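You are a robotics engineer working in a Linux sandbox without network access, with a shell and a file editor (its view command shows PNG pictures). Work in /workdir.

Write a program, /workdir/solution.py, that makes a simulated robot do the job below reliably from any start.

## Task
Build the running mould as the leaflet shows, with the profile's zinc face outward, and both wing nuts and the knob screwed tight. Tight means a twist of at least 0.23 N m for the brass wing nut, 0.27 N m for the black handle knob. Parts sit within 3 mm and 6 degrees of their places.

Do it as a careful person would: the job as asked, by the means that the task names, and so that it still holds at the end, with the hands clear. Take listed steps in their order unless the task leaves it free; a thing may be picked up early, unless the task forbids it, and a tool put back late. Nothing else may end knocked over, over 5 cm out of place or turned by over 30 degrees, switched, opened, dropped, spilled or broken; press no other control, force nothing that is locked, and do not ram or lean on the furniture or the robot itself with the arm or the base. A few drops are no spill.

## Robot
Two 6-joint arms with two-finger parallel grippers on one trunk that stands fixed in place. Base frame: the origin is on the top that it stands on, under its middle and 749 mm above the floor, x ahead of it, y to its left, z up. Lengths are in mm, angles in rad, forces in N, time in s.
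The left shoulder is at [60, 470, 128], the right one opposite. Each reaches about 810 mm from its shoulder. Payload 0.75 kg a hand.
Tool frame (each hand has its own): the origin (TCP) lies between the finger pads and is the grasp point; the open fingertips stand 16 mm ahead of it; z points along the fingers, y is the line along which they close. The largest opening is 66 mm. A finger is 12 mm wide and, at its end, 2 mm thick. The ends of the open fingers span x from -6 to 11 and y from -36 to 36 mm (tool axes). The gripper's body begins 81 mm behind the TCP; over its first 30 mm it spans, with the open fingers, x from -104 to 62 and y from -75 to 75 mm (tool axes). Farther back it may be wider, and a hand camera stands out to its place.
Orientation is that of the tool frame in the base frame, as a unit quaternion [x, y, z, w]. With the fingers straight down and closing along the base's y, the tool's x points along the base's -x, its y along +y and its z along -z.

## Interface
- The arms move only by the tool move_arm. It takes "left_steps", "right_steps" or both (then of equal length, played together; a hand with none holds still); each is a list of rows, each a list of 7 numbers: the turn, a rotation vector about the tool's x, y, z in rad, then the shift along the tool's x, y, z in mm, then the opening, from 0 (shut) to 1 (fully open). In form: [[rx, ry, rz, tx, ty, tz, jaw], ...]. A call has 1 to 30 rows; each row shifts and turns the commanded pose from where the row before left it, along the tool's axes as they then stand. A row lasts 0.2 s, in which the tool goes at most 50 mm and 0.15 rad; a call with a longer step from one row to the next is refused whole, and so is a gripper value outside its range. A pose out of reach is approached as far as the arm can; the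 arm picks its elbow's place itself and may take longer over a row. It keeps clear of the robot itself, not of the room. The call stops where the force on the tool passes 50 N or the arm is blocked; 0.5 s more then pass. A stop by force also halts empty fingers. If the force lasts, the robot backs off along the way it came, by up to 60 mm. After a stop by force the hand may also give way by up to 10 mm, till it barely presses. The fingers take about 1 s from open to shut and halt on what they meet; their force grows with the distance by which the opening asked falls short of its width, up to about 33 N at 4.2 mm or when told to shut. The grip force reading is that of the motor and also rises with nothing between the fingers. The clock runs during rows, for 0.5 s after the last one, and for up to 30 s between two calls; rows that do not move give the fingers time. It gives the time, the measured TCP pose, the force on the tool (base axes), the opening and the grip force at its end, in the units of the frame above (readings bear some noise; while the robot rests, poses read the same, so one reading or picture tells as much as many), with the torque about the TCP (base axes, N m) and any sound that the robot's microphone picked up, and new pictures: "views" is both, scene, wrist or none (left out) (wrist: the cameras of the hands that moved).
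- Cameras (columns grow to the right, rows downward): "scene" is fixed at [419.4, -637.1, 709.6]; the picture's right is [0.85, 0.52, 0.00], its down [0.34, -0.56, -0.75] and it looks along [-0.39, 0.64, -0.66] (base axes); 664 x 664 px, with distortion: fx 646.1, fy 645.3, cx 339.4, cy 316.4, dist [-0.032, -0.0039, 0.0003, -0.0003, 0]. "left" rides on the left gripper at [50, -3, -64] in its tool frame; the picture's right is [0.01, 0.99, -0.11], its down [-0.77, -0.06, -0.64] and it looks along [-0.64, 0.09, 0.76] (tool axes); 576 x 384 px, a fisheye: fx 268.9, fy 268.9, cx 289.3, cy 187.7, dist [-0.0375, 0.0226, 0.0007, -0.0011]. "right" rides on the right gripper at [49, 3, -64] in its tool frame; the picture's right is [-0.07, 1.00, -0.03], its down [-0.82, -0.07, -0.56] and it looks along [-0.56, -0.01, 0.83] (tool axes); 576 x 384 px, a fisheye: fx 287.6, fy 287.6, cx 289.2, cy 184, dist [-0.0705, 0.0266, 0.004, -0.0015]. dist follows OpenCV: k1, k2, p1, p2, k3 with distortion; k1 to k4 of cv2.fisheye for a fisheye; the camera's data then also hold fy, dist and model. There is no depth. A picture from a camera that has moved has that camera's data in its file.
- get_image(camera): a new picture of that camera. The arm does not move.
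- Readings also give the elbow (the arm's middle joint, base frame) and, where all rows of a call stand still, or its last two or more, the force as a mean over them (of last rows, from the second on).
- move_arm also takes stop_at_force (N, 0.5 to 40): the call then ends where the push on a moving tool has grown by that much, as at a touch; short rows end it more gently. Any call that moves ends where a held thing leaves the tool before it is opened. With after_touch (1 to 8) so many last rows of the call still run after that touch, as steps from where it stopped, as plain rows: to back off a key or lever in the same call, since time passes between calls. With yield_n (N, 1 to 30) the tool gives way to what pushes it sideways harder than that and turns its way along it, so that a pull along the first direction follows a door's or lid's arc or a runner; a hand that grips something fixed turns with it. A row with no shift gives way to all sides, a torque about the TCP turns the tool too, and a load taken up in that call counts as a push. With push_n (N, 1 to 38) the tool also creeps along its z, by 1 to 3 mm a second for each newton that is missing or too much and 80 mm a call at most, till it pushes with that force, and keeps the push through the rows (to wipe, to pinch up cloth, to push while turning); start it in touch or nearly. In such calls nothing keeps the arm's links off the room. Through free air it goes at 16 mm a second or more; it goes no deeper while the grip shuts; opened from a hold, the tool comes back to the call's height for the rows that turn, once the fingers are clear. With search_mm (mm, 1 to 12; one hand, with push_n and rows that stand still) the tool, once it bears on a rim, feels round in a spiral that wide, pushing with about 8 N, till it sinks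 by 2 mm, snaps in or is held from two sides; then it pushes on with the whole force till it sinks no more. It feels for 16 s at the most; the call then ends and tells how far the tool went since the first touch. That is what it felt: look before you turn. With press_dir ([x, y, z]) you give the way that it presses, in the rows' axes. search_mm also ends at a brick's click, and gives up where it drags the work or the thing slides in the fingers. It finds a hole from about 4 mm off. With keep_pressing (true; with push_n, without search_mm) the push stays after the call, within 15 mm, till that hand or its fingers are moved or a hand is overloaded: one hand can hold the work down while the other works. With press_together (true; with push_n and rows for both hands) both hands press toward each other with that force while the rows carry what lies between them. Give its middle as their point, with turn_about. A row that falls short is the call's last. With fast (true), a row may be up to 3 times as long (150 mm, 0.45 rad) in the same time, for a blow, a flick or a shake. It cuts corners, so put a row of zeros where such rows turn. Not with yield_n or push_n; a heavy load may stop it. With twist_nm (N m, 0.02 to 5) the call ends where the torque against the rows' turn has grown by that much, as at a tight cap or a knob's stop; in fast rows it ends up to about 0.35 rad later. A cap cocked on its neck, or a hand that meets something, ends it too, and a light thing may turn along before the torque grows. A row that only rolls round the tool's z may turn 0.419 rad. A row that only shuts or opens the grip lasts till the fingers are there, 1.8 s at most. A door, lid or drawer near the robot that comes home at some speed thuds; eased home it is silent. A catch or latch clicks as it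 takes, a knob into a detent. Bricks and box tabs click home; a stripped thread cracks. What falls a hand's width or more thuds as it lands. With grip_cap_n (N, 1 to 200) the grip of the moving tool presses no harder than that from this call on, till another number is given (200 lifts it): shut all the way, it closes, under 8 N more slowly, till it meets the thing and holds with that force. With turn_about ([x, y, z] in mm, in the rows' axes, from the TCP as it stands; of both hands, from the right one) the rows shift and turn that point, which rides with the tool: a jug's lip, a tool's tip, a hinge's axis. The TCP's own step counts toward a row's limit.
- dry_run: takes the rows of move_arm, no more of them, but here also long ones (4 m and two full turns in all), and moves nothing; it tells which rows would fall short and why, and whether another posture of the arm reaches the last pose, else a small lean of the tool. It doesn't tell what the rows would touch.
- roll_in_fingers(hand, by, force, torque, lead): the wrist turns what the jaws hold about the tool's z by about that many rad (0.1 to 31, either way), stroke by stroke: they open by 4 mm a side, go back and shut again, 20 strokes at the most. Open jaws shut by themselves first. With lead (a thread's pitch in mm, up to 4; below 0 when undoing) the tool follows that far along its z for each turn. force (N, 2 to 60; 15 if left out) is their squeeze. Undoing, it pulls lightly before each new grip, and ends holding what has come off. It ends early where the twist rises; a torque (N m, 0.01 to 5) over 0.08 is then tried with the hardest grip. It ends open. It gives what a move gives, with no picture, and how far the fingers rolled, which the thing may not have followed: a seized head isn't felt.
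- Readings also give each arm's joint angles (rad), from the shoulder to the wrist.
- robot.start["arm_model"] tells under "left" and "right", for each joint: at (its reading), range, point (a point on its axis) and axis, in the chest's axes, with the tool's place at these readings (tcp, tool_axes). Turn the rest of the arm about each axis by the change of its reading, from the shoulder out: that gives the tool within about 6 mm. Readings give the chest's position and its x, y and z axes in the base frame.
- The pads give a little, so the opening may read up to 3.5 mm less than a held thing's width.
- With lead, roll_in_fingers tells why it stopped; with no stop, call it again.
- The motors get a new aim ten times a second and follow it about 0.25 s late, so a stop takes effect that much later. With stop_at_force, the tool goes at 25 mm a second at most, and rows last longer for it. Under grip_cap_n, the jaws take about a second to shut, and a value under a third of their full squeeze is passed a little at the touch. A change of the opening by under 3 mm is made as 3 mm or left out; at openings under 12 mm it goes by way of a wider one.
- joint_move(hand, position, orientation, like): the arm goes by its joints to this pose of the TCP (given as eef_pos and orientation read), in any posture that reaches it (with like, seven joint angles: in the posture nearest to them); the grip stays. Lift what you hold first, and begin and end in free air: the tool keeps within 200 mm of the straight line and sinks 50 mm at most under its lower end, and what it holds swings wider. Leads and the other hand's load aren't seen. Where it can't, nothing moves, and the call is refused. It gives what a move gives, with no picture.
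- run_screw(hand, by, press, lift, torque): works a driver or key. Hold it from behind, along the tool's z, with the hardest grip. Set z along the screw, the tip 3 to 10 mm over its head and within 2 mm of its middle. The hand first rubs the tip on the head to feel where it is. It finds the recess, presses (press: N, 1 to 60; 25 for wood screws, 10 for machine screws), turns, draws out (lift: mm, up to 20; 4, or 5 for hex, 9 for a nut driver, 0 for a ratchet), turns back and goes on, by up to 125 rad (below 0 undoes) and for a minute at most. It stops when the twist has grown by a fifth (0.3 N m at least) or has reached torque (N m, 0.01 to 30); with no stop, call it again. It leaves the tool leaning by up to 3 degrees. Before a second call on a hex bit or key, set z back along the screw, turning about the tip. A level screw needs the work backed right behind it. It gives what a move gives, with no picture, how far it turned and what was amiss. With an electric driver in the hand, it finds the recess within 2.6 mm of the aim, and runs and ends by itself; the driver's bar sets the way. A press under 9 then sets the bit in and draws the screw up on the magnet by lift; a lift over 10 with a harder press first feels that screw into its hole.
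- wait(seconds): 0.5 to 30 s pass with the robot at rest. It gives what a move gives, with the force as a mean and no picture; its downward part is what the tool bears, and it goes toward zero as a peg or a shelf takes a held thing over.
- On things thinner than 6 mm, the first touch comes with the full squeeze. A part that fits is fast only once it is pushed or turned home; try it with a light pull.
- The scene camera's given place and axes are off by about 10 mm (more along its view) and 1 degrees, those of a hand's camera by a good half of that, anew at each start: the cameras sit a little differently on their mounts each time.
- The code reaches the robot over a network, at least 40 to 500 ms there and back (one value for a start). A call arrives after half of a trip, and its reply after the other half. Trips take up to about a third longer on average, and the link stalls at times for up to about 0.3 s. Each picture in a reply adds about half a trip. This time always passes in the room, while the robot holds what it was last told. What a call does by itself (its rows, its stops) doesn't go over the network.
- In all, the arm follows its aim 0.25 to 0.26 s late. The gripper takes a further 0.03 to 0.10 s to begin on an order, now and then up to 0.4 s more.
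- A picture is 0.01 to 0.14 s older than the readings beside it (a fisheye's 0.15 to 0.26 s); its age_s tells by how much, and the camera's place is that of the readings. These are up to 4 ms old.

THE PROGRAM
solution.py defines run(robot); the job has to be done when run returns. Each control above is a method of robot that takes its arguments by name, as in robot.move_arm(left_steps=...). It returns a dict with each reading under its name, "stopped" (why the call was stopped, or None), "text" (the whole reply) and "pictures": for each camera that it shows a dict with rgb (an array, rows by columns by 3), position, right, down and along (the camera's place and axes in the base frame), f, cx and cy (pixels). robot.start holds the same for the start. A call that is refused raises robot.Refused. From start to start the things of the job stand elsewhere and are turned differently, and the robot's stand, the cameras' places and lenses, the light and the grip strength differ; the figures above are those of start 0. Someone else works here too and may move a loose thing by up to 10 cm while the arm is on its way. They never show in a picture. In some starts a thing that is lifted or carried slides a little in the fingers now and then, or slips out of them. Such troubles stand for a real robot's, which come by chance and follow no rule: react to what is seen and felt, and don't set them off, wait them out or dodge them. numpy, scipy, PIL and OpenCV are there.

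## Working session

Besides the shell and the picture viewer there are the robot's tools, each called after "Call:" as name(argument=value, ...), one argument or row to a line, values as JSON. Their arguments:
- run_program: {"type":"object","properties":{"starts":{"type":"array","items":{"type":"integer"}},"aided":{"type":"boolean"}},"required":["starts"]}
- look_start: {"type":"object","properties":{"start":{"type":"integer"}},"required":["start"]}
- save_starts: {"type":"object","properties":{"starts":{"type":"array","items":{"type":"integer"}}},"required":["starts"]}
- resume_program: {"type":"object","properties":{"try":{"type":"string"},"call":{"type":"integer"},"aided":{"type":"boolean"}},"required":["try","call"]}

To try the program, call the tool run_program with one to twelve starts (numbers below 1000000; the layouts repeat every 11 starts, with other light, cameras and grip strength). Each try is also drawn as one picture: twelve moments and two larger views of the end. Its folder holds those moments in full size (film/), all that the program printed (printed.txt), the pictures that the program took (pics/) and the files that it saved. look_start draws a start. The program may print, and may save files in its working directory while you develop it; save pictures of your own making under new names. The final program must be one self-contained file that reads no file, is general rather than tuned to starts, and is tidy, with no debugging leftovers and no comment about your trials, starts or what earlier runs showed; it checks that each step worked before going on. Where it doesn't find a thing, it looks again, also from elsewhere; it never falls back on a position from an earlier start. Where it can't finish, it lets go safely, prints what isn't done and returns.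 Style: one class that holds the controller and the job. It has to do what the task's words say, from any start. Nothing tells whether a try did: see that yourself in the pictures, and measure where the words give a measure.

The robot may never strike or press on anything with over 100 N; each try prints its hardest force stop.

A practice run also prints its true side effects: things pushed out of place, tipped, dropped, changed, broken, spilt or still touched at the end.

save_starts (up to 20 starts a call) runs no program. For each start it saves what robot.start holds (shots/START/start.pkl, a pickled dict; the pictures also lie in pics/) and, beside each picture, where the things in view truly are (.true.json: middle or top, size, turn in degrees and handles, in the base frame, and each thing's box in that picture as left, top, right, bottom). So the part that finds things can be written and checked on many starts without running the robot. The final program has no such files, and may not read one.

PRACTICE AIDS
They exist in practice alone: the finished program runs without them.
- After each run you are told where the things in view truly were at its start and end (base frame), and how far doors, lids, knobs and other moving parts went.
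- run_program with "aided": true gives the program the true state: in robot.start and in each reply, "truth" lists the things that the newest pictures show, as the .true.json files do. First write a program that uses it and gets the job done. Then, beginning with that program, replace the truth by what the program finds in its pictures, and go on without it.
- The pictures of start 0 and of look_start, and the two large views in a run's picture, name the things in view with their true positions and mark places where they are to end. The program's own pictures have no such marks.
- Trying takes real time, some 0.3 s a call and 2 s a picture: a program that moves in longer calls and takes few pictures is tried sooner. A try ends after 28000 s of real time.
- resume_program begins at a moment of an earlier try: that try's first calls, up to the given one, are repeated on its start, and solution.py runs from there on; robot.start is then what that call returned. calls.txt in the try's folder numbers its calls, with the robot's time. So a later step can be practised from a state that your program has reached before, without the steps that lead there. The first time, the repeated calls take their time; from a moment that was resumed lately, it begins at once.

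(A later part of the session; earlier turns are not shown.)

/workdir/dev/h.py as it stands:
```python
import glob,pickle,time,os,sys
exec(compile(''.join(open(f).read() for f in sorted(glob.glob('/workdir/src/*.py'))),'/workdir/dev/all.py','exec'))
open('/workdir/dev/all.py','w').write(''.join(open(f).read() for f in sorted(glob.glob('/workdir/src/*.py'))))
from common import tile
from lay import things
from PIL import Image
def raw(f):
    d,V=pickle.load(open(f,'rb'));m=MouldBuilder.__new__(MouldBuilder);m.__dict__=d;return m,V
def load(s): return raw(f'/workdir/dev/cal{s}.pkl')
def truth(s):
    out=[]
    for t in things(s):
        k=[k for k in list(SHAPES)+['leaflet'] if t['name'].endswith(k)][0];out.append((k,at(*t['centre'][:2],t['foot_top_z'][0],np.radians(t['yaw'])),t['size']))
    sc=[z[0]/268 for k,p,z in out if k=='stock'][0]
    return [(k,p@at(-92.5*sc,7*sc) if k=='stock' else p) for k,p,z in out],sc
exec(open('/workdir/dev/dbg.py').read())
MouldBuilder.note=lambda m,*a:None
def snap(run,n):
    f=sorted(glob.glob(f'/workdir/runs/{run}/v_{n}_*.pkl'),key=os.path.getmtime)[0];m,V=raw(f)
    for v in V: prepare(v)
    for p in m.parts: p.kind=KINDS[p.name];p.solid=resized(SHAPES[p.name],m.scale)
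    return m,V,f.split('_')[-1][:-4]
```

Call:
run_program(
  starts=[33,34,35,36,37,38,39,40,41,42,43],
  aided=true,
)

```text
start 33: the program ran to its end; ended at 2219 s after 1493 calls; force stops 0; side effects: none; picture: runs/031_start33/film.png
truly, at the start (base frame, mm): slotted beech slipper middle [87.0, -123.0, 54.0], turned 97.0 degrees; notched pine stock middle [-130.0, 235.0, 54.0], turned 95.0 degrees; zinc profile plate middle [94.0, 183.0, 51.0], turned -91.0 degrees; dark wooden brace middle [77.0, -234.0, -3.0], turned -155.0 degrees; dark wooden brace middle [-25.0, -332.0, -3.0], turned -179.0 degrees; brass wing nut middle [145.0, 43.0, 1.0], turned 103.0 degrees; brass wing nut middle [235.0, 116.0, 1.0], turned 95.0 degrees; black handle knob middle [168.0, 293.0, 20.0], turned 81.0 degrees; slotted wooden block middle [93.0, 168.0, 3.0], turned 89.0 degrees
truly, at the end (base frame, mm): slotted beech slipper middle [194.0, -73.0, 54.0], turned 70.0 degrees; notched pine stock middle [234.0, 15.0, 54.0], turned 69.0 degrees; zinc profile plate middle [249.0, 41.0, 51.0], turned 69.0 degrees; red-headed locking pin middle [193.0, -73.0, 58.0], turned -152.0 degrees; dark wooden brace middle [267.0, -7.0, 86.0], turned 98.0 degrees; dark wooden brace middle [181.0, 24.0, 99.0], turned -138.0 degrees; brass wing nut middle [107.0, -41.0, 115.0], turned 47.0 degrees; brass wing nut middle [281.0, -105.0, 103.0], turned 74.0 degrees; black handle knob middle [254.0, 89.0, 134.0], turned -64.0 degrees
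Mishap: the profile plate doesn't show over the mould.
The running mould is built and screwed tight.

start 34: the program ran to its end; ended at 2016 s after 1293 calls; force stops 0; side effects: none; picture: runs/031_start34/film.png
truly, at the start (base frame, mm): slotted beech slipper middle [15.0, -126.0, 52.0], turned 92.0 degrees; notched pine stock middle [-11.0, 195.0, 53.0], turned 84.0 degrees; zinc profile plate middle [118.0, 172.0, 49.0], turned -91.0 degrees; red-headed locking pin middle [116.0, 65.0, 34.0], turned -92.0 degrees; dark wooden brace middle [31.0, -229.0, 0.0], turned 169.0 degrees; dark wooden brace middle [-10.0, -311.0, 0.0], turned -164.0 degrees; brass wing nut middle [188.0, -3.0, 3.0], turned 103.0 degrees; brass wing nut middle [236.0, 223.0, 3.0], turned 90.0 degrees; black handle knob middle [183.0, 315.0, 21.0], turned 42.0 degrees; slotted wooden block middle [118.0, 157.0, 6.0], turned 89.0 degrees
truly, at the end (base frame, mm): slotted beech slipper middle [180.0, -31.0, 52.0], turned 66.0 degrees; notched pine stock middle [223.0, 46.0, 53.0], turned 65.0 degrees; zinc profile plate middle [239.0, 70.0, 49.0], turned 65.0 degrees; red-headed locking pin middle [180.0, -32.0, 56.0], turned 3.0 degrees; dark wooden brace middle [252.0, 23.0, 82.0], turned -86.0 degrees; dark wooden brace middle [174.0, 58.0, 94.0], turned -143.0 degrees; brass wing nut middle [258.0, -66.0, 97.0], turned -33.0 degrees; brass wing nut middle [103.0, 3.0, 109.0], turned -50.0 degrees; black handle knob middle [247.0, 113.0, 126.0], turned -29.0 degrees
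Mishap: the profile plate doesn't show over the mould.
Mishap: the left arm was stopped.
The running mould is built and screwed tight.

start 35: the program ran to its end; ended at 2016 s after 1208 calls; force stops 0; side effects: none; picture: runs/031_start35/film.png
truly, at the start (base frame, mm): slotted beech slipper middle [142.0, 180.0, 58.0], turned -88.0 degrees; notched pine stock middle [241.0, -266.0, 58.0], turned -127.0 degrees; zinc profile plate middle [138.0, -150.0, 55.0], turned 86.0 degrees; red-headed locking pin middle [146.0, -40.0, 39.0], turned -16.0 degrees; dark wooden brace middle [167.0, 275.0, 3.0], turned -5.0 degrees; dark wooden brace middle [198.0, 329.0, 3.0], turned -11.0 degrees; brass wing nut middle [53.0, -82.0, 7.0], turned -100.0 degrees; brass wing nut middle [-18.0, -173.0, 7.0], turned -55.0 degrees; black handle knob middle [9.0, -292.0, 25.0], turned -83.0 degrees; leaflet middle [482.0, -18.0, 125.0], turned -98.0 degrees; slotted wooden block middle [139.0, -135.0, 10.0], turned -94.0 degrees
truly, at the end (base frame, mm): slotted beech slipper middle [305.0, -26.0, 58.0], turned 160.0 degrees; notched pine stock middle [220.0, 10.0, 58.0], turned 161.0 degrees; zinc profile plate middle [196.0, 25.0, 55.0], turned 161.0 degrees; red-headed locking pin middle [305.0, -26.0, 62.0], turned -156.0 degrees; dark wooden brace middle [242.0, 42.0, 89.0], turned -171.0 degrees; dark wooden brace middle [212.0, -42.0, 101.0], turned 133.0 degrees; brass wing nut middle [335.0, 58.0, 105.0], turned 178.0 degrees; brass wing nut middle [276.0, -109.0, 117.0], turned -63.0 degrees; black handle knob middle [149.0, 27.0, 135.0], turned -61.0 degrees
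Mishap: the part has slipped out of the fingers.
The running mould is built and screwed tight.

start 36: the program ran to its end; ended at 2149 s after 1278 calls; force stops 0; side effects: none; picture: runs/031_start36/film.png
truly, at the start (base frame, mm): slotted beech slipper middle [112.0, -106.0, 56.0], turned 81.0 degrees; notched pine stock middle [-120.0, 204.0, 57.0], turned 87.0 degrees; zinc profile plate middle [109.0, 236.0, 53.0], turned -84.0 degrees; red-headed locking pin middle [120.0, 129.0, 38.0], turned -104.0 degrees; dark wooden brace middle [136.0, -224.0, 3.0], turned -180.0 degrees; dark wooden brace middle [173.0, -287.0, 3.0], turned -169.0 degrees; brass wing nut middle [193.0, 87.0, 7.0], turned 86.0 degrees; brass wing nut middle [234.0, 170.0, 7.0], turned 65.0 degrees; black handle knob middle [173.0, 357.0, 25.0], turned 136.0 degrees; slotted wooden block middle [110.0, 222.0, 9.0], turned 96.0 degrees
truly, at the end (base frame, mm): slotted beech slipper middle [182.0, -63.0, 56.0], turned 58.0 degrees; notched pine stock middle [237.0, 9.0, 57.0], turned 57.0 degrees; zinc profile plate middle [256.0, 31.0, 53.0], turned 57.0 degrees; red-headed locking pin middle [182.0, -62.0, 60.0], turned -18.0 degrees; dark wooden brace middle [264.0, -18.0, 87.0], turned 85.0 degrees; dark wooden brace middle [189.0, 28.0, 99.0], turned -151.0 degrees; brass wing nut middle [109.0, -17.0, 114.0], turned -41.0 degrees; brass wing nut middle [255.0, -108.0, 102.0], turned -19.0 degrees; black handle knob middle [270.0, 73.0, 131.0], turned 79.0 degrees
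The running mould is built and screwed tight.

start 37: the program ran to its end; ended at 1829 s after 1203 calls; force stops 0; side effects: none; picture: runs/031_start37/film.png
truly, at the start (base frame, mm): slotted beech slipper middle [168.0, 153.0, 54.0], turned -107.0 degrees; notched pine stock middle [142.0, -214.0, 54.0], turned 107.0 degrees; zinc profile plate middle [224.0, -156.0, 51.0], turned -68.0 degrees; red-headed locking pin middle [262.0, -252.0, 36.0], turned 147.0 degrees; dark wooden brace middle [158.0, 271.0, 3.0], turned 12.0 degrees; dark wooden brace middle [149.0, 342.0, 3.0], turned 11.0 degrees; brass wing nut middle [10.0, -106.0, 6.0], turned -115.0 degrees; brass wing nut middle [-3.0, -208.0, 6.0], turned -81.0 degrees; black handle knob middle [38.0, -285.0, 23.0], turned -61.0 degrees; leaflet middle [453.0, 197.0, 128.0], turned -98.0 degrees; slotted wooden block middle [229.0, -169.0, 9.0], turned 112.0 degrees
truly, at the end (base frame, mm): slotted beech slipper middle [206.0, 30.0, 54.0], turned -126.0 degrees; notched pine stock middle [149.0, -37.0, 54.0], turned -126.0 degrees; zinc profile plate middle [130.0, -56.0, 51.0], turned -126.0 degrees; red-headed locking pin middle [206.0, 29.0, 58.0], turned 22.0 degrees; dark wooden brace middle [126.0, -8.0, 83.0], turned 82.0 degrees; dark wooden brace middle [192.0, -58.0, 94.0], turned 27.0 degrees; brass wing nut middle [273.0, -20.0, 109.0], turned -137.0 degrees; brass wing nut middle [139.0, 79.0, 98.0], turned -149.0 degrees; black handle knob middle [114.0, -97.0, 126.0], turned -126.0 degrees; leaflet middle [453.0, 197.0, 128.0], turned -98.0 degrees
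The running mould is built and screwed tight.

start 38: the program ran to its end; ended at 2264 s after 1356 calls; force stops 0; side effects: none; picture: runs/031_start38/film.png
truly, at the start (base frame, mm): slotted beech slipper middle [97.0, -110.0, 52.0], turned 81.0 degrees; notched pine stock middle [-41.0, 232.0, 52.0], turned 113.0 degrees; zinc profile plate middle [54.0, 195.0, 49.0], turned -80.0 degrees; red-headed locking pin middle [71.0, 94.0, 34.0], turned -55.0 degrees; dark wooden brace middle [145.0, -205.0, 1.0], turned -174.0 degrees; dark wooden brace middle [-42.0, -332.0, 1.0], turned 166.0 degrees; brass wing nut middle [90.0, 45.0, 5.0], turned 44.0 degrees; brass wing nut middle [254.0, 150.0, 5.0], turned 95.0 degrees; black handle knob middle [115.0, 212.0, 21.0], turned 73.0 degrees; slotted wooden block middle [57.0, 181.0, 7.0], turned 100.0 degrees
truly, at the end (base frame, mm): slotted beech slipper middle [242.0, -30.0, 52.0], turned -163.0 degrees; notched pine stock middle [158.0, -49.0, 52.0], turned -164.0 degrees; zinc profile plate middle [131.0, -51.0, 49.0], turned -164.0 degrees; red-headed locking pin middle [242.0, -30.0, 55.0], turned 109.0 degrees; dark wooden brace middle [157.0, -13.0, 81.0], turned -135.0 degrees; dark wooden brace middle [180.0, -91.0, 92.0], turned 169.0 degrees; brass wing nut middle [266.0, -109.0, 106.0], turned 124.0 degrees; brass wing nut middle [218.0, 48.0, 95.0], turned -174.0 degrees; black handle knob middle [95.0, -74.0, 123.0], turned 12.0 degrees
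Mishap: the right arm was stopped on its way.
The running mould is built and screwed tight.

start 39: the program ran to its end; ended at 2135 s after 1519 calls; force stops 0; side effects: none; picture: runs/031_start39/film.png
truly, at the start (base frame, mm): slotted beech slipper middle [53.0, -131.0, 57.0], turned 110.0 degrees; notched pine stock middle [-66.0, 218.0, 57.0], turned 115.0 degrees; zinc profile plate middle [81.0, 233.0, 54.0], turned -98.0 degrees; red-headed locking pin middle [66.0, 120.0, 37.0], turned 62.0 degrees; dark wooden brace middle [51.0, -254.0, 1.0], turned -179.0 degrees; dark wooden brace middle [-3.0, -334.0, 1.0], turned -179.0 degrees; brass wing nut middle [214.0, 46.0, 5.0], turned 91.0 degrees; brass wing nut middle [192.0, 183.0, 5.0], turned 71.0 degrees; black handle knob middle [239.0, 321.0, 23.0], turned 120.0 degrees; slotted wooden block middle [79.0, 218.0, 7.0], turned 82.0 degrees
truly, at the end (base frame, mm): slotted beech slipper middle [179.0, -61.0, 57.0], turned 68.0 degrees; notched pine stock middle [221.0, 24.0, 57.0], turned 68.0 degrees; zinc profile plate middle [237.0, 50.0, 54.0], turned 68.0 degrees; red-headed locking pin middle [179.0, -61.0, 61.0], turned -80.0 degrees; dark wooden brace middle [253.0, 2.0, 89.0], turned 97.0 degrees; dark wooden brace middle [169.0, 34.0, 101.0], turned -140.0 degrees; brass wing nut middle [95.0, -27.0, 117.0], turned 64.0 degrees; brass wing nut middle [264.0, -95.0, 105.0], turned 84.0 degrees; black handle knob middle [242.0, 97.0, 136.0], turned 106.0 degrees
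Mishap: the plate isn't where it should be.
The running mould is built and screwed tight.

start 40: the program ran to its end; ended at 2033 s after 1574 calls; force stops 0; side effects: none; picture: runs/031_start40/film.png
truly, at the start (base frame, mm): slotted beech slipper middle [55.0, -169.0, 55.0], turned 79.0 degrees; notched pine stock middle [-29.0, 215.0, 55.0], turned 115.0 degrees; zinc profile plate middle [97.0, 247.0, 52.0], turned -86.0 degrees; red-headed locking pin middle [105.0, 137.0, 36.0], turned 16.0 degrees; dark wooden brace middle [173.0, -238.0, 1.0], turned -178.0 degrees; dark wooden brace middle [42.0, -347.0, 1.0], turned -170.0 degrees; brass wing nut middle [208.0, 123.0, 4.0], turned 100.0 degrees; brass wing nut middle [244.0, 166.0, 4.0], turned 130.0 degrees; black handle knob middle [187.0, 300.0, 22.0], turned 95.0 degrees; slotted wooden block middle [98.0, 232.0, 7.0], turned 94.0 degrees
truly, at the end (base frame, mm): slotted beech slipper middle [242.0, -30.0, 55.0], turned 148.0 degrees; notched pine stock middle [167.0, 25.0, 55.0], turned 148.0 degrees; zinc profile plate middle [147.0, 44.0, 52.0], turned 148.0 degrees; red-headed locking pin middle [242.0, -30.0, 59.0], turned -107.0 degrees; dark wooden brace middle [195.0, 51.0, 86.0], turned -4.0 degrees; dark wooden brace middle [148.0, -25.0, 98.0], turned -60.0 degrees; brass wing nut middle [195.0, -104.0, 114.0], turned -45.0 degrees; brass wing nut middle [289.0, 45.0, 101.0], turned 8.0 degrees; black handle knob middle [101.0, 58.0, 132.0], turned 97.0 degrees
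The running mould is built and screwed tight.

start 41: the program ran to its end; ended at 1816 s after 1332 calls; force stops 0; side effects: none; picture: runs/031_start41/film.png
truly, at the start (base frame, mm): slotted beech slipper middle [99.0, -156.0, 54.0], turned 94.0 degrees; notched pine stock middle [-124.0, 128.0, 55.0], turned 93.0 degrees; zinc profile plate middle [58.0, 217.0, 52.0], turned -66.0 degrees; red-headed locking pin middle [101.0, 120.0, 36.0], turned 1.0 degrees; dark wooden brace middle [95.0, -257.0, 2.0], turned -178.0 degrees; dark wooden brace middle [89.0, -332.0, 2.0], turned 179.0 degrees; brass wing nut middle [154.0, 80.0, 6.0], turned 99.0 degrees; brass wing nut middle [205.0, 173.0, 6.0], turned 72.0 degrees; black handle knob middle [72.0, 337.0, 23.0], turned 68.0 degrees; slotted wooden block middle [64.0, 204.0, 8.0], turned 114.0 degrees
truly, at the end (base frame, mm): slotted beech slipper middle [185.0, -57.0, 54.0], turned 66.0 degrees; notched pine stock middle [226.0, 21.0, 55.0], turned 66.0 degrees; zinc profile plate middle [242.0, 45.0, 52.0], turned 66.0 degrees; red-headed locking pin middle [185.0, -57.0, 58.0], turned -173.0 degrees; dark wooden brace middle [256.0, 0.0, 84.0], turned 94.0 degrees; dark wooden brace middle [178.0, 32.0, 96.0], turned 38.0 degrees; brass wing nut middle [263.0, -91.0, 99.0], turned -123.0 degrees; brass wing nut middle [107.0, -23.0, 111.0], turned 64.0 degrees; black handle knob middle [249.0, 88.0, 128.0], turned 31.0 degrees
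The running mould is built and screwed tight.

start 42: the program ran to its end; ended at 1870 s after 1115 calls; force stops 0; side effects: none; picture: runs/031_start42/film.png
truly, at the start (base frame, mm): slotted beech slipper middle [38.0, -144.0, 58.0], turned 103.0 degrees; notched pine stock middle [-65.0, 192.0, 59.0], turned 94.0 degrees; zinc profile plate middle [52.0, 234.0, 55.0], turned -110.0 degrees; red-headed locking pin middle [15.0, 132.0, 40.0], turned -169.0 degrees; dark wooden brace middle [94.0, -247.0, 5.0], turned -168.0 degrees; dark wooden brace middle [104.0, -304.0, 5.0], turned -177.0 degrees; brass wing nut middle [185.0, 125.0, 8.0], turned 75.0 degrees; brass wing nut middle [207.0, 219.0, 8.0], turned 127.0 degrees; black handle knob middle [161.0, 377.0, 26.0], turned 91.0 degrees; slotted wooden block middle [47.0, 220.0, 11.0], turned 70.0 degrees
truly, at the end (base frame, mm): slotted beech slipper middle [185.0, 23.0, 58.0], turned -132.0 degrees; notched pine stock middle [120.0, -42.0, 59.0], turned -130.0 degrees; zinc profile plate middle [98.0, -60.0, 55.0], turned -130.0 degrees; red-headed locking pin middle [185.0, 23.0, 62.0], turned 61.0 degrees; dark wooden brace middle [164.0, -68.0, 101.0], turned 22.0 degrees; dark wooden brace middle [99.0, -10.0, 89.0], turned -102.0 degrees; brass wing nut middle [250.0, -35.0, 116.0], turned 82.0 degrees; brass wing nut middle [120.0, 82.0, 104.0], turned -98.0 degrees; black handle knob middle [79.0, -101.0, 134.0], turned 150.0 degrees
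The running mould is built and screwed tight.

start 43: the program ran to its end; ended at 1888 s after 1192 calls; force stops 0; side effects: none; picture: runs/031_start43/film.png
truly, at the start (base frame, mm): slotted beech slipper middle [190.0, 134.0, 59.0], turned -88.0 degrees; notched pine stock middle [210.0, -280.0, 60.0], turned -71.0 degrees; zinc profile plate middle [299.0, -130.0, 56.0], turned 96.0 degrees; red-headed locking pin middle [287.0, -21.0, 41.0], turned -84.0 degrees; dark wooden brace middle [75.0, 245.0, 6.0], turned 11.0 degrees; dark wooden brace middle [234.0, 351.0, 6.0], turned 15.0 degrees; brass wing nut middle [106.0, -183.0, 9.0], turned -116.0 degrees; brass wing nut middle [67.0, -98.0, 9.0], turned -103.0 degrees; black handle knob middle [113.0, -295.0, 27.0], turned -41.0 degrees; slotted wooden block middle [298.0, -115.0, 12.0], turned -84.0 degrees; leaflet middle [445.0, 41.0, 129.0], turned -78.0 degrees
truly, at the end (base frame, mm): slotted beech slipper middle [197.0, 44.0, 59.0], turned -89.0 degrees; notched pine stock middle [191.0, -48.0, 60.0], turned -90.0 degrees; zinc profile plate middle [187.0, -76.0, 56.0], turned -90.0 degrees; red-headed locking pin middle [197.0, 44.0, 63.0], turned -174.0 degrees; dark wooden brace middle [242.0, -38.0, 102.0], turned 63.0 degrees; dark wooden brace middle [154.0, -39.0, 90.0], turned 118.0 degrees; brass wing nut middle [285.0, 45.0, 118.0], turned -41.0 degrees; brass wing nut middle [109.0, 43.0, 106.0], turned -161.0 degrees; black handle knob middle [198.0, -121.0, 136.0], turned -30.0 degrees
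Mishap: the plate isn't where it should be.
The running mould is built and screwed tight.
```

```bash
cd /workdir; for s in 33 34 35 36 37 38 39 40 41 42 43; do echo "== $s"; grep -E 'MISHAP|^   !|refused|rss' runs/031_start$s/log.txt | cut -c1-220 | grep -v "left the tool" | head -12; done
```

```text
== 33
  598 MISHAP the profile plate doesn't show over the mould
   ! 1120 move_arm stopped in row 11 (right hand): the torque grew by the amount asked; the commanded pose is now the measured one
   ! 1286 move_arm stopped in row 19 (right hand): the torque grew by the amount asked; the commanded pose is now the measured one
   ! 1446 move_arm stopped in row 18 (left hand): the torque grew by the amount asked; the commanded pose is now the measured one
  1493 rss 390
== 34
  478 MISHAP the profile plate doesn't show over the mould
  479 MISHAP the left arm was stopped
   ! 891 move_arm stopped in row 29 (right hand): the torque grew by the amount asked; the commanded pose is now the measured one
   ! 1073 move_arm stopped in row 6 (right hand): the torque grew by the amount asked; the commanded pose is now the measured one
   ! 1244 move_arm stopped in row 24 (left hand): the torque grew by the amount asked; the commanded pose is now the measured one
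  1293 rss 387
== 35
  370 MISHAP the part has slipped out of the fingers
   ! 826 move_arm stopped in row 16 (left hand): the torque grew by the amount asked; the commanded pose is now the measured one
   ! 1000 move_arm stopped in row 16 (right hand): the torque grew by the amount asked; the commanded pose is now the measured one
   ! 1159 move_arm stopped in row 21 (right hand): the torque grew by the amount asked; the commanded pose is now the measured one
  1208 rss 391
== 36
   ! 887 move_arm stopped in row 27 (right hand): the torque grew by the amount asked; the commanded pose is now the measured one
   ! 1058 move_arm stopped in row 7 (right hand): the torque grew by the amount asked; the commanded pose is now the measured one
   ! 1250 move_arm stopped in row 17 (left hand): the torque grew by the amount asked; the commanded pose is now the measured one
  1278 rss 386
== 37
   ! 786 move_arm stopped in row 20 (left hand): the torque grew by the amount asked; the commanded pose is now the measured one
   ! 964 move_arm stopped in row 11 (left hand): the torque grew by the amount asked; the commanded pose is now the measured one
   ! 1156 move_arm stopped in row 19 (right hand): the torque grew by the amount asked; the commanded pose is now the measured one
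  1203 rss 393
== 38
  595 MISHAP the right arm was stopped on its way
   ! 872 move_arm stopped in row 25 (right hand): the torque grew by the amount asked; the commanded pose is now the measured one
   ! 1059 move_arm stopped in row 8 (right hand): the torque grew by the amount asked; the commanded pose is now the measured one
   ! 1304 move_arm stopped in row 5 (right hand): the torque grew by the amount asked; the commanded pose is now the measured one
  1356 rss 392
== 39
  448 MISHAP the plate isn't where it should be
   ! 1143 move_arm stopped in row 13 (right hand): the torque grew by the amount asked; the commanded pose is now the measured one
   ! 1311 move_arm stopped in row 16 (right hand): the torque grew by the amount asked; the commanded pose is now the measured one
   ! 1475 move_arm stopped in row 8 (left hand): the torque grew by the amount asked; the commanded pose is now the measured one
  1519 rss 384
== 40
   refused 347 joint_move it found no way there; nothing moved
   refused 349 joint_move it found no way there; nothing moved
   ! 1242 move_arm stopped in row 18 (left hand): the torque grew by the amount asked; the commanded pose is now the measured one
   ! 1395 move_arm stopped in row 16 (right hand): the torque grew by the amount asked; the commanded pose is now the measured one
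   ! 1546 move_arm stopped in row 26 (left hand): the torque grew by the amount asked; the commanded pose is now the measured one
  1574 rss 386
== 41
   refused 580 joint_move it found no way there; nothing moved
   refused 582 joint_move it found no way there; nothing moved
   refused 584 joint_move it found no way there; nothing moved
   refused 586 joint_move it found no way there; nothing moved
   ! 949 move_arm stopped in row 15 (right hand): the torque grew by the amount asked; the commanded pose is now the measured one
   ! 1121 move_arm stopped in row 15 (right hand): the torque grew by the amount asked; the commanded pose is now the measured one
   ! 1278 move_arm stopped in row 9 (left hand): the torque grew by the amount asked; the commanded pose is now the measured one
  1332 rss 391
== 42
   ! 716 move_arm stopped in row 28 (left hand): the torque grew by the amount asked; the commanded pose is now the measured one
   ! 887 move_arm stopped in row 14 (right hand): the torque grew by the amount asked; the commanded pose is now the measured one
   ! 1068 move_arm stopped in row 3 (right hand): the torque grew by the amount asked; the commanded pose is now the measured one
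  1115 rss 384
== 43
  346 MISHAP the plate isn't where it should be
   ! 822 move_arm stopped in row 4 (right hand): the torque grew by the amount asked; the commanded pose is now the measured one
   ! 1012 move_arm stopped in row 25 (left hand): the torque grew by the amount asked; the commanded pose is now the measured one
   ! 1162 move_arm stopped in row 18 (right hand): the torque grew by the amount asked; the commanded pose is now the measured one
  1192 rss 414
```

```bash
cd /workdir && show(){ awk -v a=$2 -v b=$3 '{n=($1=="!"||$1=="?"||$1=="refused")?$2:$1; if(n+0>=a&&n+0<=b)print}' runs/$1/log.txt | grep -vE "${4:-settle}" | cut -c1-190; }; cat > sh.sh <<'E'
#!/bin/sh
awk -v a=$2 -v b=$3 '{n=($1=="!"||$1=="?"||$1=="refused")?$2:$1; if(n+0>=a&&n+0<=b)print}' /workdir/runs/$1/log.txt | grep -vE "${4:-settle}" | cut -c1-190
E
chmod +x sh.sh; ./sh.sh 031_start34 400 530; echo; echo ======; ./sh.sh 031_start38 560 620
```

```text
  401 follow pin 2 0.93 [-0.0 0.1 0.3 0.2 0.1 0.0]
  401 follow slipper 2 0.92 [0.1 -0.1 -0.3 -0.1 -0.1 -0.0]
  401 off [0.7 0.7 46.9] [7.6 3.0 -0.3]
  402 lower [183.1 -30.3 42.3] [0.5 -2.7 2.3]
  403 lower [183.2 -30.3 37.8] [0.7 -3.1 2.0]
  404 lower [183.4 -30.7 33.6] [-0.1 -1.7 3.7]
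  405 lower [183.1 -30.1 27.5] [0.7 -3.5 3.2]
  406 lower [183.3 -30.6 23.6] [-0.2 -1.8 3.0]
  407 lower [183.5 -30.4 18.8] [0.1 -1.5 2.9]
  408 lower [183.4 -30.8 13.8] [0.9 -1.8 3.8]
  409 lower [183.1 -30.6 8.9] [-0.6 -1.4 2.7]
  410 lower [183.3 -30.8 4.5] [0.8 -1.7 3.3]
  411 lower [183.2 -31.0 1.8] [1.0 -5.5 7.0]
  412 lower [183.3 -31.1 1.8] [1.3 -7.7 10.7]
  413 lower [183.3 -31.0 1.7] [2.3 -7.8 11.9]
  416 TRUE pin [184.0, -33.0, 56.0] yaw 7.00 tilt 0
  418 follow pin 2 1.09 [-0.4 -0.1 0.2 -0.1 2.6 -0.0]
  418 follow slipper 2 0.94 [0.4 0.3 -0.2 -0.0 -0.0 -0.1]
  418 off [0.2 -2.6 -0.5] [-13.2 -42.9 2.2]
  418 == checkpoint inserted pin t 500.70 cpu 98
  425 follow pin 2 1.12 [0.1 0.2 -0.4 -0.1 0.0 -0.0]
  425 follow pin 2 1.15 [-0.1 -0.1 -0.1 -0.0 -0.0 0.0]
  425 follow pin 2 1.14 [0.0 -0.0 -0.1 -0.1 0.0 -0.0]
  425 follow slipper 2 0.96 [-0.0 -0.2 -0.3 -0.0 -0.0 0.0]
  425 rest True 2 [0.1 0.3 -0.3]
  425 == checkpoint pin t 510.00 cpu 99
  432 follow block 1 0.74 [-0.1 -0.6 -0.8 -0.2 -0.0 -0.1]
  436 follow block 1 0.64 [0.7 -0.4 -0.2 -0.2 0.1 0.0]
  440 lower [122.1 176.1 30.6] [0.0 -1.9 3.9]
  441 lower [121.9 175.9 26.5] [-0.1 -0.4 4.4]
  442 lower [121.8 176.7 21.0] [-0.1 -1.7 3.6]
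  443 lower [122.0 176.2 16.2] [0.4 -1.7 3.6]
  444 lower [122.2 175.9 10.6] [0.1 -2.3 3.5]
  445 lower [121.7 176.9 6.3] [0.6 -2.1 3.9]
  446 lower [122.0 176.2 1.4] [0.1 -1.0 4.4]
  447 lower [121.9 176.5 -0.5] [0.8 -1.6 3.4]
  448 grip 3.70 4.83 33.20
  451 watcher True [-118.0 113.3 -62.3]
  453 TRUE plate [122.0, 172.0, 95.0] yaw -92.00 tilt 1
  457 follow plate 2 0.83 [0.5 0.7 -1.0 -0.3 -0.6 0.4]
  457 follow plate 2 0.80 [0.4 0.6 -5.2 -0.3 -0.5 0.3]
  457 follow plate 2 0.32 [-0.8 0.4 -2.2 0.4 1.4 -0.1]
  457 follow plate 2 0.33 [-0.4 0.3 3.7 -0.7 1.2 0.2]
  457 follow plate 2 0.83 [0.0 0.0 -0.1 -0.0 -0.0 -0.0]
  457 sunk -2.83
  457 take plate None left tilt 0.00 0.02
  464 watcher True [71.1 -96.2 -51.9]
  466 TRUE plate [238.0, 70.0, 133.0] yaw 69.00 tilt 0
  468 follow plate 2 0.47 [-1.7 0.6 4.0 -0.6 -2.6 0.4]
  468 follow plate 2 0.79 [-0.2 -0.1 6.8 1.0 0.2 -0.1]
  468 follow slipper 2 0.75 [0.4 -0.0 -0.2 0.0 -0.0 0.1]
  468 off [-0.7 -2.2 82.6 -0.7 -3.5 82.6] [-5.0 -14.1 -8.1]
  476 TRUE plate [235.0, 72.0, 49.0] yaw 70.00 tilt 0
  478 MISHAP the profile plate doesn't show over the mould
  478 == checkpoint mishap t 590.50 cpu 103
   ! 479 joint_move stopped (left hand): the held thing left the tool; the commanded pose is now the measured one
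  479 MISHAP the left arm was stopped
  479 == checkpoint mishap t 591.40 cpu 103
  504 follow slipper 4 0.75 [-0.5 0.0 0.1 0.0 0.0 0.4]
  504 relocated slipper [185.4 -31.8 -5.1 70.0]
  523 follow block 4 1.29 [0.0 -2.9 0.0 -0.0 -0.0 -0.9]
  523 relocated block [121.8 159.2 -5.1 87.9]

======
  561 TRUE brace [155.0, -16.0, 81.0] yaw -133.00 tilt 0
  563 follow brace 2 0.73 [0.0 0.1 0.4 0.1 -0.0 -0.4]
  563 follow brace 2 0.72 [0.2 0.2 0.2 0.0 0.1 -0.2]
  563 follow brace 2 0.70 [0.1 0.1 0.3 0.0 0.0 -0.3]
  563 follow brace 2 0.72 [0.2 0.2 0.2 0.0 0.1 -0.2]
  563 follow brace 2 0.73 [0.0 0.1 0.4 0.0 -0.0 -0.4]
  563 follow slipper 2 0.81 [-0.2 -0.0 -0.1 -0.2 -0.1 -0.0]
  563 off [0.4 -0.6 0.4 0.4 -0.3 -0.5] [15.3 9.2 2.0]
  563 == checkpoint inserted low brace t 773.80 cpu 127
  570 follow brace 2 0.74 [-0.5 0.5 -0.2 0.2 -0.3 0.1]
  570 follow brace 2 0.75 [-0.2 0.2 -0.1 -0.1 -0.0 -0.0]
  570 follow brace 2 0.77 [-0.0 0.0 -0.0 0.2 -0.0 0.0]
  570 follow brace 2 0.78 [-0.0 0.1 -0.1 0.3 -0.1 0.0]
  570 follow brace 2 0.78 [-0.0 0.1 -0.1 0.3 -0.1 0.0]
  570 follow brace 2 0.77 [-0.0 0.1 -0.1 0.4 -0.0 0.0]
  570 follow brace 2 0.77 [0.0 0.1 -0.1 0.4 -0.0 0.0]
  570 follow slipper 2 0.82 [-0.0 -0.1 -0.1 -0.2 -0.1 0.0]
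  570 rest True 2 [0.5 -0.5 0.4 0.5 -0.4 -0.3]
  570 == checkpoint low brace t 785.30 cpu 128
  577 follow brace 1 1.21 [-0.2 0.0 -0.1 -0.0 0.0 0.1]
  581 follow brace 1 1.19 [0.8 0.1 -0.7 0.0 0.0 0.0]
  587 lower [-61.8 -325.7 11.5] [-0.8 1.5 3.9]
  588 lower [-61.5 -326.2 5.9] [-1.4 1.7 3.6]
  589 lower [-61.5 -326.0 1.4] [-0.6 1.6 3.6]
  590 lower [-61.4 -325.8 -0.4] [0.0 0.4 7.4]
  591 grip 23.10 24.25 32.90
  594 TRUE brace [-49.0, -326.0, 1.0] yaw 166.00 tilt 0
  594 follow brace 1 0.03 [-1.1 0.3 -2.5 -0.0 -0.8 0.0]
  594 follow brace 1 0.07 [-0.2 1.2 1.0 -0.3 0.1 1.2]
  594 follow brace 1 0.10 [-2.2 1.5 -0.6 0.3 -1.5 1.4]
  594 follow brace 1 0.09 [-2.5 1.1 4.4 -0.2 -6.5 0.9]
  594 follow brace 1 0.17 [-4.8 1.1 -3.7 0.2 -4.6 2.2]
  594 follow brace 1 0.15 [-2.9 0.4 13.8 -0.3 -17.0 0.3]
  594 follow brace 1 0.41 [-12.3 0.6 -0.0 0.1 -24.2 -0.3]
  594 sunk -2.98
  594 take brace None right tilt 0.00 0.15
   ! 595 move_arm stopped in row 1 (right hand): the held thing left the tool; the commanded pose is now the measured one
  595 MISHAP the right arm was stopped on its way
  595 == checkpoint mishap t 824.70 cpu 129
```

```bash
cd /workdir && ./sh.sh 031_start34 523 600 'settle|lower' | head -50; echo ===33; ./sh.sh 031_start33 565 720 'settle|lower' | head -70
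```

```text
  523 follow block 4 1.29 [0.0 -2.9 0.0 -0.0 -0.0 -0.9]
  523 relocated block [121.8 159.2 -5.1 87.9]
  541 follow plate 4 0.54 [0.8 0.9 0.2 -1.1 -0.3 0.8]
  541 relocated plate [237.5 73.8 -1.0 70.3]
  541 == checkpoint profile plate t 703.80 cpu 106
  547 follow brace 1 1.22 [-0.3 -0.0 0.3 -0.0 -0.0 -0.2]
  551 follow brace 1 1.29 [-0.6 -0.3 0.7 0.0 0.1 0.2]
  558 grip 24.20 25.13 33.20
  561 TRUE brace [31.0, -230.0, 47.0] yaw 169.00 tilt 0
  561 follow brace 1 1.61 [-2.0 0.6 1.0 0.2 0.2 -0.5]
  561 follow brace 1 1.61 [-2.1 0.6 -3.9 0.1 0.2 -0.5]
  561 follow brace 1 1.38 [-1.9 0.3 -8.2 0.0 -0.4 -0.6]
  561 follow brace 1 1.63 [-0.5 0.0 0.1 0.1 0.2 -0.0]
  561 sunk 1.14
  561 take brace None right tilt 0.00 0.18
  568 watcher True [156.5 -120.0 -26.8]
  570 TRUE brace [252.0, 28.0, 129.0] yaw -83.00 tilt 1
  572 follow brace 2 0.82 [0.7 -0.2 -0.6 0.2 -0.5 0.2]
  572 follow slipper 2 0.66 [-0.1 0.0 -0.1 0.0 0.1 0.1]
  572 off [0.2 -0.0 47.8 0.2 -1.5 47.1] [-4.5 3.8 -8.1]
  578 TRUE brace [251.0, 28.0, 123.0] yaw -82.00 tilt 0
  580 follow brace 2 0.89 [1.0 -0.1 -0.2 0.2 0.1 0.1]
  580 follow slipper 2 0.73 [0.3 0.1 -0.1 0.0 0.0 0.0]
  580 off [1.0 0.5 41.1 1.0 0.5 41.1] [-0.3 3.1 -0.3]
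  594 follow brace 2 0.91 [0.5 -0.1 -0.0 0.0 -0.1 0.1]
  594 follow slipper 2 0.75 [0.2 0.0 0.1 0.1 0.0 0.0]
  594 off [0.5 0.4 39.8 0.5 0.5 39.3] [-2.9 1.1 0.6]
===33
  577 grip 4.20 5.25 33.40
   ! 579 move_arm stopped in row 1 (left hand): the held thing left the tool; the commanded pose is now the measured one
  581 watcher True [-131.5 100.9 -122.5]
  587 follow plate 2 0.25 [-0.8 0.9 1.0 -0.2 -0.7 -0.3]
  587 follow plate 2 0.30 [-2.5 0.8 -2.2 0.0 1.4 -0.4]
  587 follow plate 2 0.21 [0.9 0.6 -1.2 -0.0 -1.4 -0.4]
  587 follow plate 2 0.16 [0.4 0.1 -0.8 0.5 -0.1 -0.2]
  587 follow plate 2 0.29 [-1.8 0.1 1.3 -0.0 1.7 -0.1]
  587 follow plate 2 0.38 [-2.2 0.1 1.7 -0.1 2.7 -0.1]
  587 follow plate 2 0.39 [-2.2 0.2 1.7 -0.2 2.3 -0.1]
  587 follow plate 2 0.39 [-2.3 0.1 1.8 -0.1 2.8 -0.1]
  587 follow plate 2 0.37 [-2.4 0.3 1.7 -0.3 2.3 -0.1]
  587 sunk 1.22
  587 take plate None left tilt 0.00 0.06
  594 watcher True [127.5 -92.8 -72.4]
  598 MISHAP the profile plate doesn't show over the mould
  598 == checkpoint mishap t 744.30 cpu 122
  624 follow slipper 4 0.84 [-0.2 0.4 0.3 -0.0 -0.0 -0.0]
  624 relocated slipper [198.2 -74.2 -8.8 70.4]
  643 follow block 4 0.94 [0.3 0.1 0.3 0.0 -0.0 0.3]
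  643 relocated block [97.9 167.0 -8.8 89.6]
  660 follow plate 4 0.06 [1.0 1.9 0.2 0.2 0.4 -0.4]
  660 follow plate 4 0.07 [-0.6 -2.3 -0.2 -1.1 -0.9 0.1]
  660 follow plate 4 0.09 [-3.1 2.3 -0.0 0.6 -0.6 0.1]
  660 follow plate 4 0.30 [-0.0 -2.2 -0.1 -1.2 0.0 0.4]
  660 follow plate 4 0.66 [0.3 0.8 -0.1 -0.2 -0.2 0.3]
  660 find plate True [98.8 182.4 -5.0 -90.1]
  660 relocated plate [98.8 182.4 -5.0 -90.1]
  664 follow block 1 0.70 [-0.4 -0.6 0.5 -0.4 -0.0 -0.0]
  668 follow block 1 0.69 [0.0 -0.1 0.3 -0.4 -0.0 0.0]
  679 grip 4.20 5.25 32.90
  682 watcher True [-91.2 133.0 -152.1]
  684 TRUE plate [96.0, 183.0, 95.0] yaw -90.00 tilt 0
  688 follow plate 2 0.70 [0.2 0.1 0.3 0.3 0.3 -0.3]
  688 follow plate 2 0.72 [0.8 0.3 -2.3 0.4 0.1 -0.1]
  688 follow plate 2 0.58 [1.1 1.1 -2.2 0.1 -0.2 -0.3]
  688 follow plate 2 0.36 [1.1 0.7 1.0 0.1 -1.1 0.4]
  688 follow plate 2 0.70 [0.0 -0.0 0.1 0.0 0.0 -0.0]
  688 sunk -0.23
  688 take plate None left tilt 10.00 0.31
  695 watcher True [121.4 -98.0 17.9]
  697 TRUE plate [250.0, 40.0, 149.0] yaw 71.00 tilt 1
  699 follow plate 2 0.81 [0.0 0.4 0.1 -0.1 -0.0 0.1]
  699 follow slipper 2 0.60 [0.4 0.3 0.4 0.0 -0.1 0.0]
  699 follow slipper 2 0.60 [0.4 0.3 0.3 0.0 -0.1 0.0]
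  699 follow slipper 2 0.60 [0.4 0.3 0.3 0.0 -0.1 0.0]
  699 follow slipper 2 0.60 [0.4 0.3 0.4 0.0 -0.1 0.0]
  699 follow slipper 2 0.60 [0.4 0.3 0.3 0.0 -0.1 0.0]
  699 off [-0.2 -0.3 96.9 -0.2 -0.5 97.2] [4.6 8.1 -1.4]
  707 TRUE plate [250.0, 40.0, 142.0] yaw 71.00 tilt 0
  709 follow plate 2 0.76 [-0.4 0.2 0.1 -0.0 -0.1 -0.1]
  709 follow slipper 2 0.74 [0.2 -0.1 0.4 0.0 -0.1 -0.1]
  709 off [-0.2 -0.8 90.5 -0.2 -0.6 90.8] [3.9 7.1 1.5]
  714 TRUE plate [251.0, 39.0, 129.0] yaw 71.00 tilt 0
  716 follow plate 2 0.84 [0.2 -0.5 -0.1 0.2 0.0 -0.1]
  716 follow slipper 2 0.72 [-0.2 -0.1 0.4 -0.0 -0.1 0.0]
  716 off [-0.4 -1.7 77.2 -0.4 -1.6 77.6] [4.9 6.5 0.9]
```

```bash
cd /workdir && echo ===35; ./sh.sh 031_start35 345 470 'settle|lower' | head -40; echo ===39; ./sh.sh 031_start39 440 540 'settle|lower' | head -40;  echo ===43; ./sh.sh 031_start43 338 440 'settle|lower' | head -40
```

```text
===35
  345 follow pin 2 1.04 [-0.2 -0.7 -0.1 0.1 0.1 -0.0]
  345 follow pin 2 1.01 [-0.0 0.2 0.1 -0.1 0.1 -0.0]
  345 follow pin 2 1.04 [-0.1 -0.2 -0.0 -0.0 0.1 -0.0]
  345 follow slipper 2 0.90 [0.2 -0.2 -0.7 -0.0 0.1 0.1]
  345 rest True 2 [0.5 -0.5 -0.6]
  345 == checkpoint pin t 504.30 cpu 94
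  351 follow block 1 0.85 [-0.1 -0.1 -0.4 0.2 0.1 -0.2]
  355 follow block 1 0.90 [0.2 0.3 -0.4 0.3 0.1 -0.0]
  369 grip 3.90 5.02 30.70
   ! 370 move_arm stopped in row 8 (right hand): the held thing left the tool; the commanded pose is now the measured one
  370 MISHAP the part has slipped out of the fingers
  370 == checkpoint mishap t 542.70 cpu 95
  397 follow slipper 4 0.92 [0.2 0.2 -0.3 -0.0 0.1 -0.0]
  397 relocated slipper [304.9 -28.1 -2.0 160.1]
  414 follow block 4 1.00 [-1.1 -0.0 -0.2 -0.0 0.0 -0.2]
  414 relocated block [134.3 -135.2 -1.9 84.9]
  430 follow plate 4 0.42 [-0.0 0.0 -0.4 0.0 0.0 -0.2]
  430 relocated plate [133.4 -149.6 1.9 84.8]
  434 follow block 1 0.93 [0.7 -0.2 -0.2 -0.1 0.1 0.0]
  438 follow block 1 1.00 [-0.2 0.4 -0.1 -0.2 0.1 -0.0]
  451 grip 3.90 5.02 30.70
  454 watcher True [-114.9 -169.7 -62.0]
  456 TRUE plate [137.0, -148.0, 99.0] yaw 85.00 tilt 0
  460 follow plate 2 0.66 [-0.5 0.2 -0.7 0.3 -0.5 0.5]
  460 follow plate 2 0.66 [2.1 0.3 -4.4 0.3 -0.6 0.5]
  460 follow plate 2 0.27 [0.1 1.1 -3.0 1.0 0.6 1.0]
  460 follow plate 2 0.17 [0.1 -0.5 1.2 -0.2 1.2 -1.9]
  460 follow plate 2 0.66 [0.1 0.0 0.1 0.0 0.1 -0.0]
  460 sunk -0.02
  460 take plate None right tilt 10.00 0.33
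  466 watcher True [45.8 -86.3 -21.5]
  468 TRUE plate [199.0, 24.0, 149.0] yaw 161.00 tilt 0
  470 follow plate 2 0.68 [0.1 -0.2 0.2 -0.2 0.4 0.0]
  470 follow slipper 2 0.81 [0.6 -0.1 -0.3 -0.0 0.1 0.0]
  470 off [-0.8 -0.4 93.7 -0.8 -0.7 93.3] [-6.1 0.1 -1.9]
===39
  440 TRUE slipper [181.0, -62.0, 57.0] yaw 70.00 tilt 0
  440 TRUE pin [182.0, -62.0, 61.0] yaw -79.00 tilt 0
  442 follow pin 2 1.09 [1.6 -3.2 -0.2 0.5 0.3 -0.0]
  442 follow pin 2 0.97 [1.3 -3.1 -0.7 0.6 0.1 -0.2]
  442 follow pin 2 1.12 [0.0 -0.1 -0.1 0.0 0.1 0.0]
  442 follow slipper 2 0.67 [-0.1 5.0 0.3 0.1 0.1 -0.1]
  442 rest True 2 [0.3 -0.9 -0.5]
  442 == checkpoint pin t 545.20 cpu 116
  448 follow block 1 0.05 [0.0 0.0 0.5 0.2 0.0 -0.1]
  448 follow block 1 0.35 [0.7 3.7 0.9 0.1 0.0 3.0]
  448 follow block 1 0.36 [1.5 2.1 1.4 -0.1 0.1 2.1]
  448 follow block 1 0.27 [0.5 15.3 0.6 0.0 0.0 -6.2]
  448 follow block 1 0.34 [0.7 3.2 0.9 0.1 0.0 2.9]
  448 MISHAP the plate isn't where it should be
  448 == checkpoint mishap t 557.30 cpu 116
  470 follow slipper 4 0.80 [0.4 0.5 0.1 -0.0 -0.1 -0.3]
  470 relocated slipper [180.6 -59.4 -5.0 69.8]
  488 follow block 4 0.98 [-0.1 0.5 0.2 -0.0 -0.0 0.0]
  488 relocated block [77.5 220.2 -4.9 82.5]
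  504 follow plate 4 0.74 [-0.2 -0.7 -0.2 0.6 0.3 -0.1]
  504 relocated plate [80.1 235.8 -1.2 -97.7]
  508 follow block 1 0.47 [-0.6 -0.3 0.3 0.1 0.0 -0.0]
  508 follow block 1 0.47 [-0.6 -0.3 0.3 0.1 0.0 -0.0]
  508 follow block 1 0.47 [-0.6 -0.3 0.3 0.1 0.0 -0.0]
  508 follow block 1 0.47 [-0.6 -0.3 0.3 0.1 0.0 -0.0]
  508 follow block 1 0.47 [-0.6 -0.3 0.3 0.1 0.0 -0.0]
  512 follow block 1 0.55 [0.2 -0.2 0.3 0.1 0.0 -0.1]
  512 follow block 1 0.56 [0.2 -0.2 0.3 0.1 0.0 -0.1]
  512 follow block 1 0.56 [0.2 -0.2 0.3 0.1 0.0 -0.1]
  512 follow block 1 0.56 [0.2 -0.2 0.3 0.1 0.0 -0.1]
  512 follow block 1 0.56 [0.2 -0.2 0.3 0.1 0.0 -0.1]
  526 grip 4.60 5.17 33.00
  529 watcher True [-122.6 141.9 -116.5]
  531 TRUE plate [82.0, 232.0, 99.0] yaw -98.00 tilt 0
  535 follow plate 2 0.89 [0.3 0.1 0.1 0.2 0.1 0.1]
  535 follow plate 2 0.90 [1.1 0.2 -4.6 0.2 -0.0 0.1]
  535 follow plate 2 0.41 [-0.8 1.1 1.3 1.0 1.3 0.2]
  535 follow plate 2 0.36 [0.2 0.9 -4.7 2.0 0.9 0.1]
  535 follow plate 2 0.89 [-0.1 0.0 0.0 0.0 -0.1 -0.1]
  535 sunk -0.37
===43
  342 follow block 1 0.36 [0.5 0.2 0.1 0.2 0.0 0.1]
  342 follow block 1 0.36 [0.6 0.2 0.1 0.2 0.0 0.1]
  342 follow block 1 0.36 [0.6 0.2 0.1 0.2 0.0 0.1]
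  342 follow block 1 0.36 [0.6 0.2 0.1 0.2 0.0 0.1]
  342 follow block 1 0.37 [8.0 -2.7 -0.4 0.1 0.0 3.5]
  346 follow block 1 0.28 [-0.2 -0.2 -0.0 0.2 0.1 -0.1]
  346 follow block 1 0.28 [-0.2 -0.2 -0.0 0.2 0.1 -0.1]
  346 follow block 1 0.28 [-0.2 -0.2 -0.0 0.2 0.1 -0.1]
  346 follow block 1 0.28 [-0.2 -0.2 -0.0 0.2 0.1 -0.1]
  346 follow block 1 0.34 [15.8 -18.7 -0.1 -0.0 0.0 -3.9]
  346 MISHAP the plate isn't where it should be
  346 == checkpoint mishap t 448.10 cpu 70
  371 follow slipper 4 0.93 [0.1 -0.7 0.0 -0.0 -0.0 0.1]
  371 relocated slipper [199.0 44.4 -0.4 -89.6]
  389 follow block 4 1.24 [-1.1 0.1 -0.0 -0.0 -0.0 -0.0]
  389 relocated block [295.2 -114.1 -0.4 96.3]
  407 follow plate 4 0.71 [-1.0 -0.7 -0.6 -0.3 -0.0 0.3]
  407 relocated plate [296.4 -129.5 2.9 96.2]
  411 follow block 1 1.09 [0.3 0.4 -0.1 0.0 0.0 -0.1]
  415 follow block 1 0.74 [0.3 -0.2 -0.2 0.0 0.0 -0.0]
  429 grip 4.20 4.99 33.30
  433 watcher True [-120.4 174.2 -65.1]
  435 TRUE plate [298.0, -129.0, 99.0] yaw 95.00 tilt 0
  440 follow plate 2 0.81 [0.2 0.5 0.1 0.4 -0.1 1.1]
  440 follow plate 2 0.74 [0.2 0.5 -4.6 0.4 -0.2 1.1]
  440 follow plate 2 0.34 [1.2 -0.3 -2.8 -0.4 -0.2 0.5]
  440 follow plate 2 0.23 [-0.3 -1.1 -0.8 -0.8 2.4 0.5]
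  440 follow plate 2 0.88 [0.0 0.1 -0.4 0.1 0.1 0.0]
  440 sunk -0.74
  440 take plate None right tilt 0.00 0.27
```

```bash
cd /workdir && cat dev/slides.py; grep -h "sunk" runs/031_start*/log.txt | awk '$3>3' | wc -l; for s in 33 34 35 36 37 38 39 40 41 42 43; do echo "== $s: $(grep -A1 -E ' sunk' runs/031_start$s/log.txt | awk '$2=="sunk"{v=$3;n=$1; if(v>3||v<-4) printf "%s:%s ", n, v} $2=="take"{if(v>3||v<-4) printf "(%s) ", $3}')"; done; cd dev; python3 slides.py 031 2>&1 | tail -40
```

```text
from h import *
for d in sum([sorted(glob.glob('/workdir/runs/%s_*'%r)) for r in sys.argv[1:]],[]):
    out=[];last=None;seen=set()
    for f in sorted(glob.glob(d+'/v_*.pkl')+glob.glob(d+'/ck_*.pkl'),key=lambda f:int(os.path.basename(f)[:-4].split('_')[1])):
        n=int(os.path.basename(f)[:-4].split('_')[1])
        m,V=raw(f);A=[a for a in m.arms if a.held]
        if not A: last=None;continue
        a=A[0]
        if last is None or last[0]!=a.held.name: last=[a.held.name,a.grip,m.reply['t']];out.append(a.held.name[:2]);continue
        s=differ(inv(PADS)@a.grip@inv(last[1])@PADS,at())*DEG
        if norm(s[:3])>3.5 or abs(s[4])>4.5: out.append('<%d t%d x%d z%d r%d>'%(n,m.reply['t']-last[2],s[0],s[2],s[4]))
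        last[1]=a.grip
    print(d[-7:],*out)
0
== 33: 
== 34: 
== 35: 
== 36: 
== 37: 
== 38: 
== 39: 
== 40: 
== 41: 
== 42: 
== 43: 
start33 nu nu sl st pi <546 t81 x0 z0 r-8> pl pl br br nu nu kn
start34 nu sl st pi pl br br nu nu kn <1134 t25 x0 z-3 r0>
start35 sl st pi pl br br nu nu kn
start36 nu sl st pi pl br br nu nu kn
start37 sl st pi pl br br nu nu kn
start38 sl st pi pl br <522 t40 x0 z0 r-4> br br <674 t20 x0 z-1 r5> nu nu kn
start39 nu sl st pi <435 t45 x0 z0 r5> pl br br nu nu kn
start40 sl st pi pl br br nu nu kn
start41 nu sl st <390 t35 x0 z4 r0> pi pl br br nu nu kn
start42 sl st pi pl br br nu nu kn
start43 sl st pi pl br <523 t18 x3 z-1 r0> br nu nu kn
```

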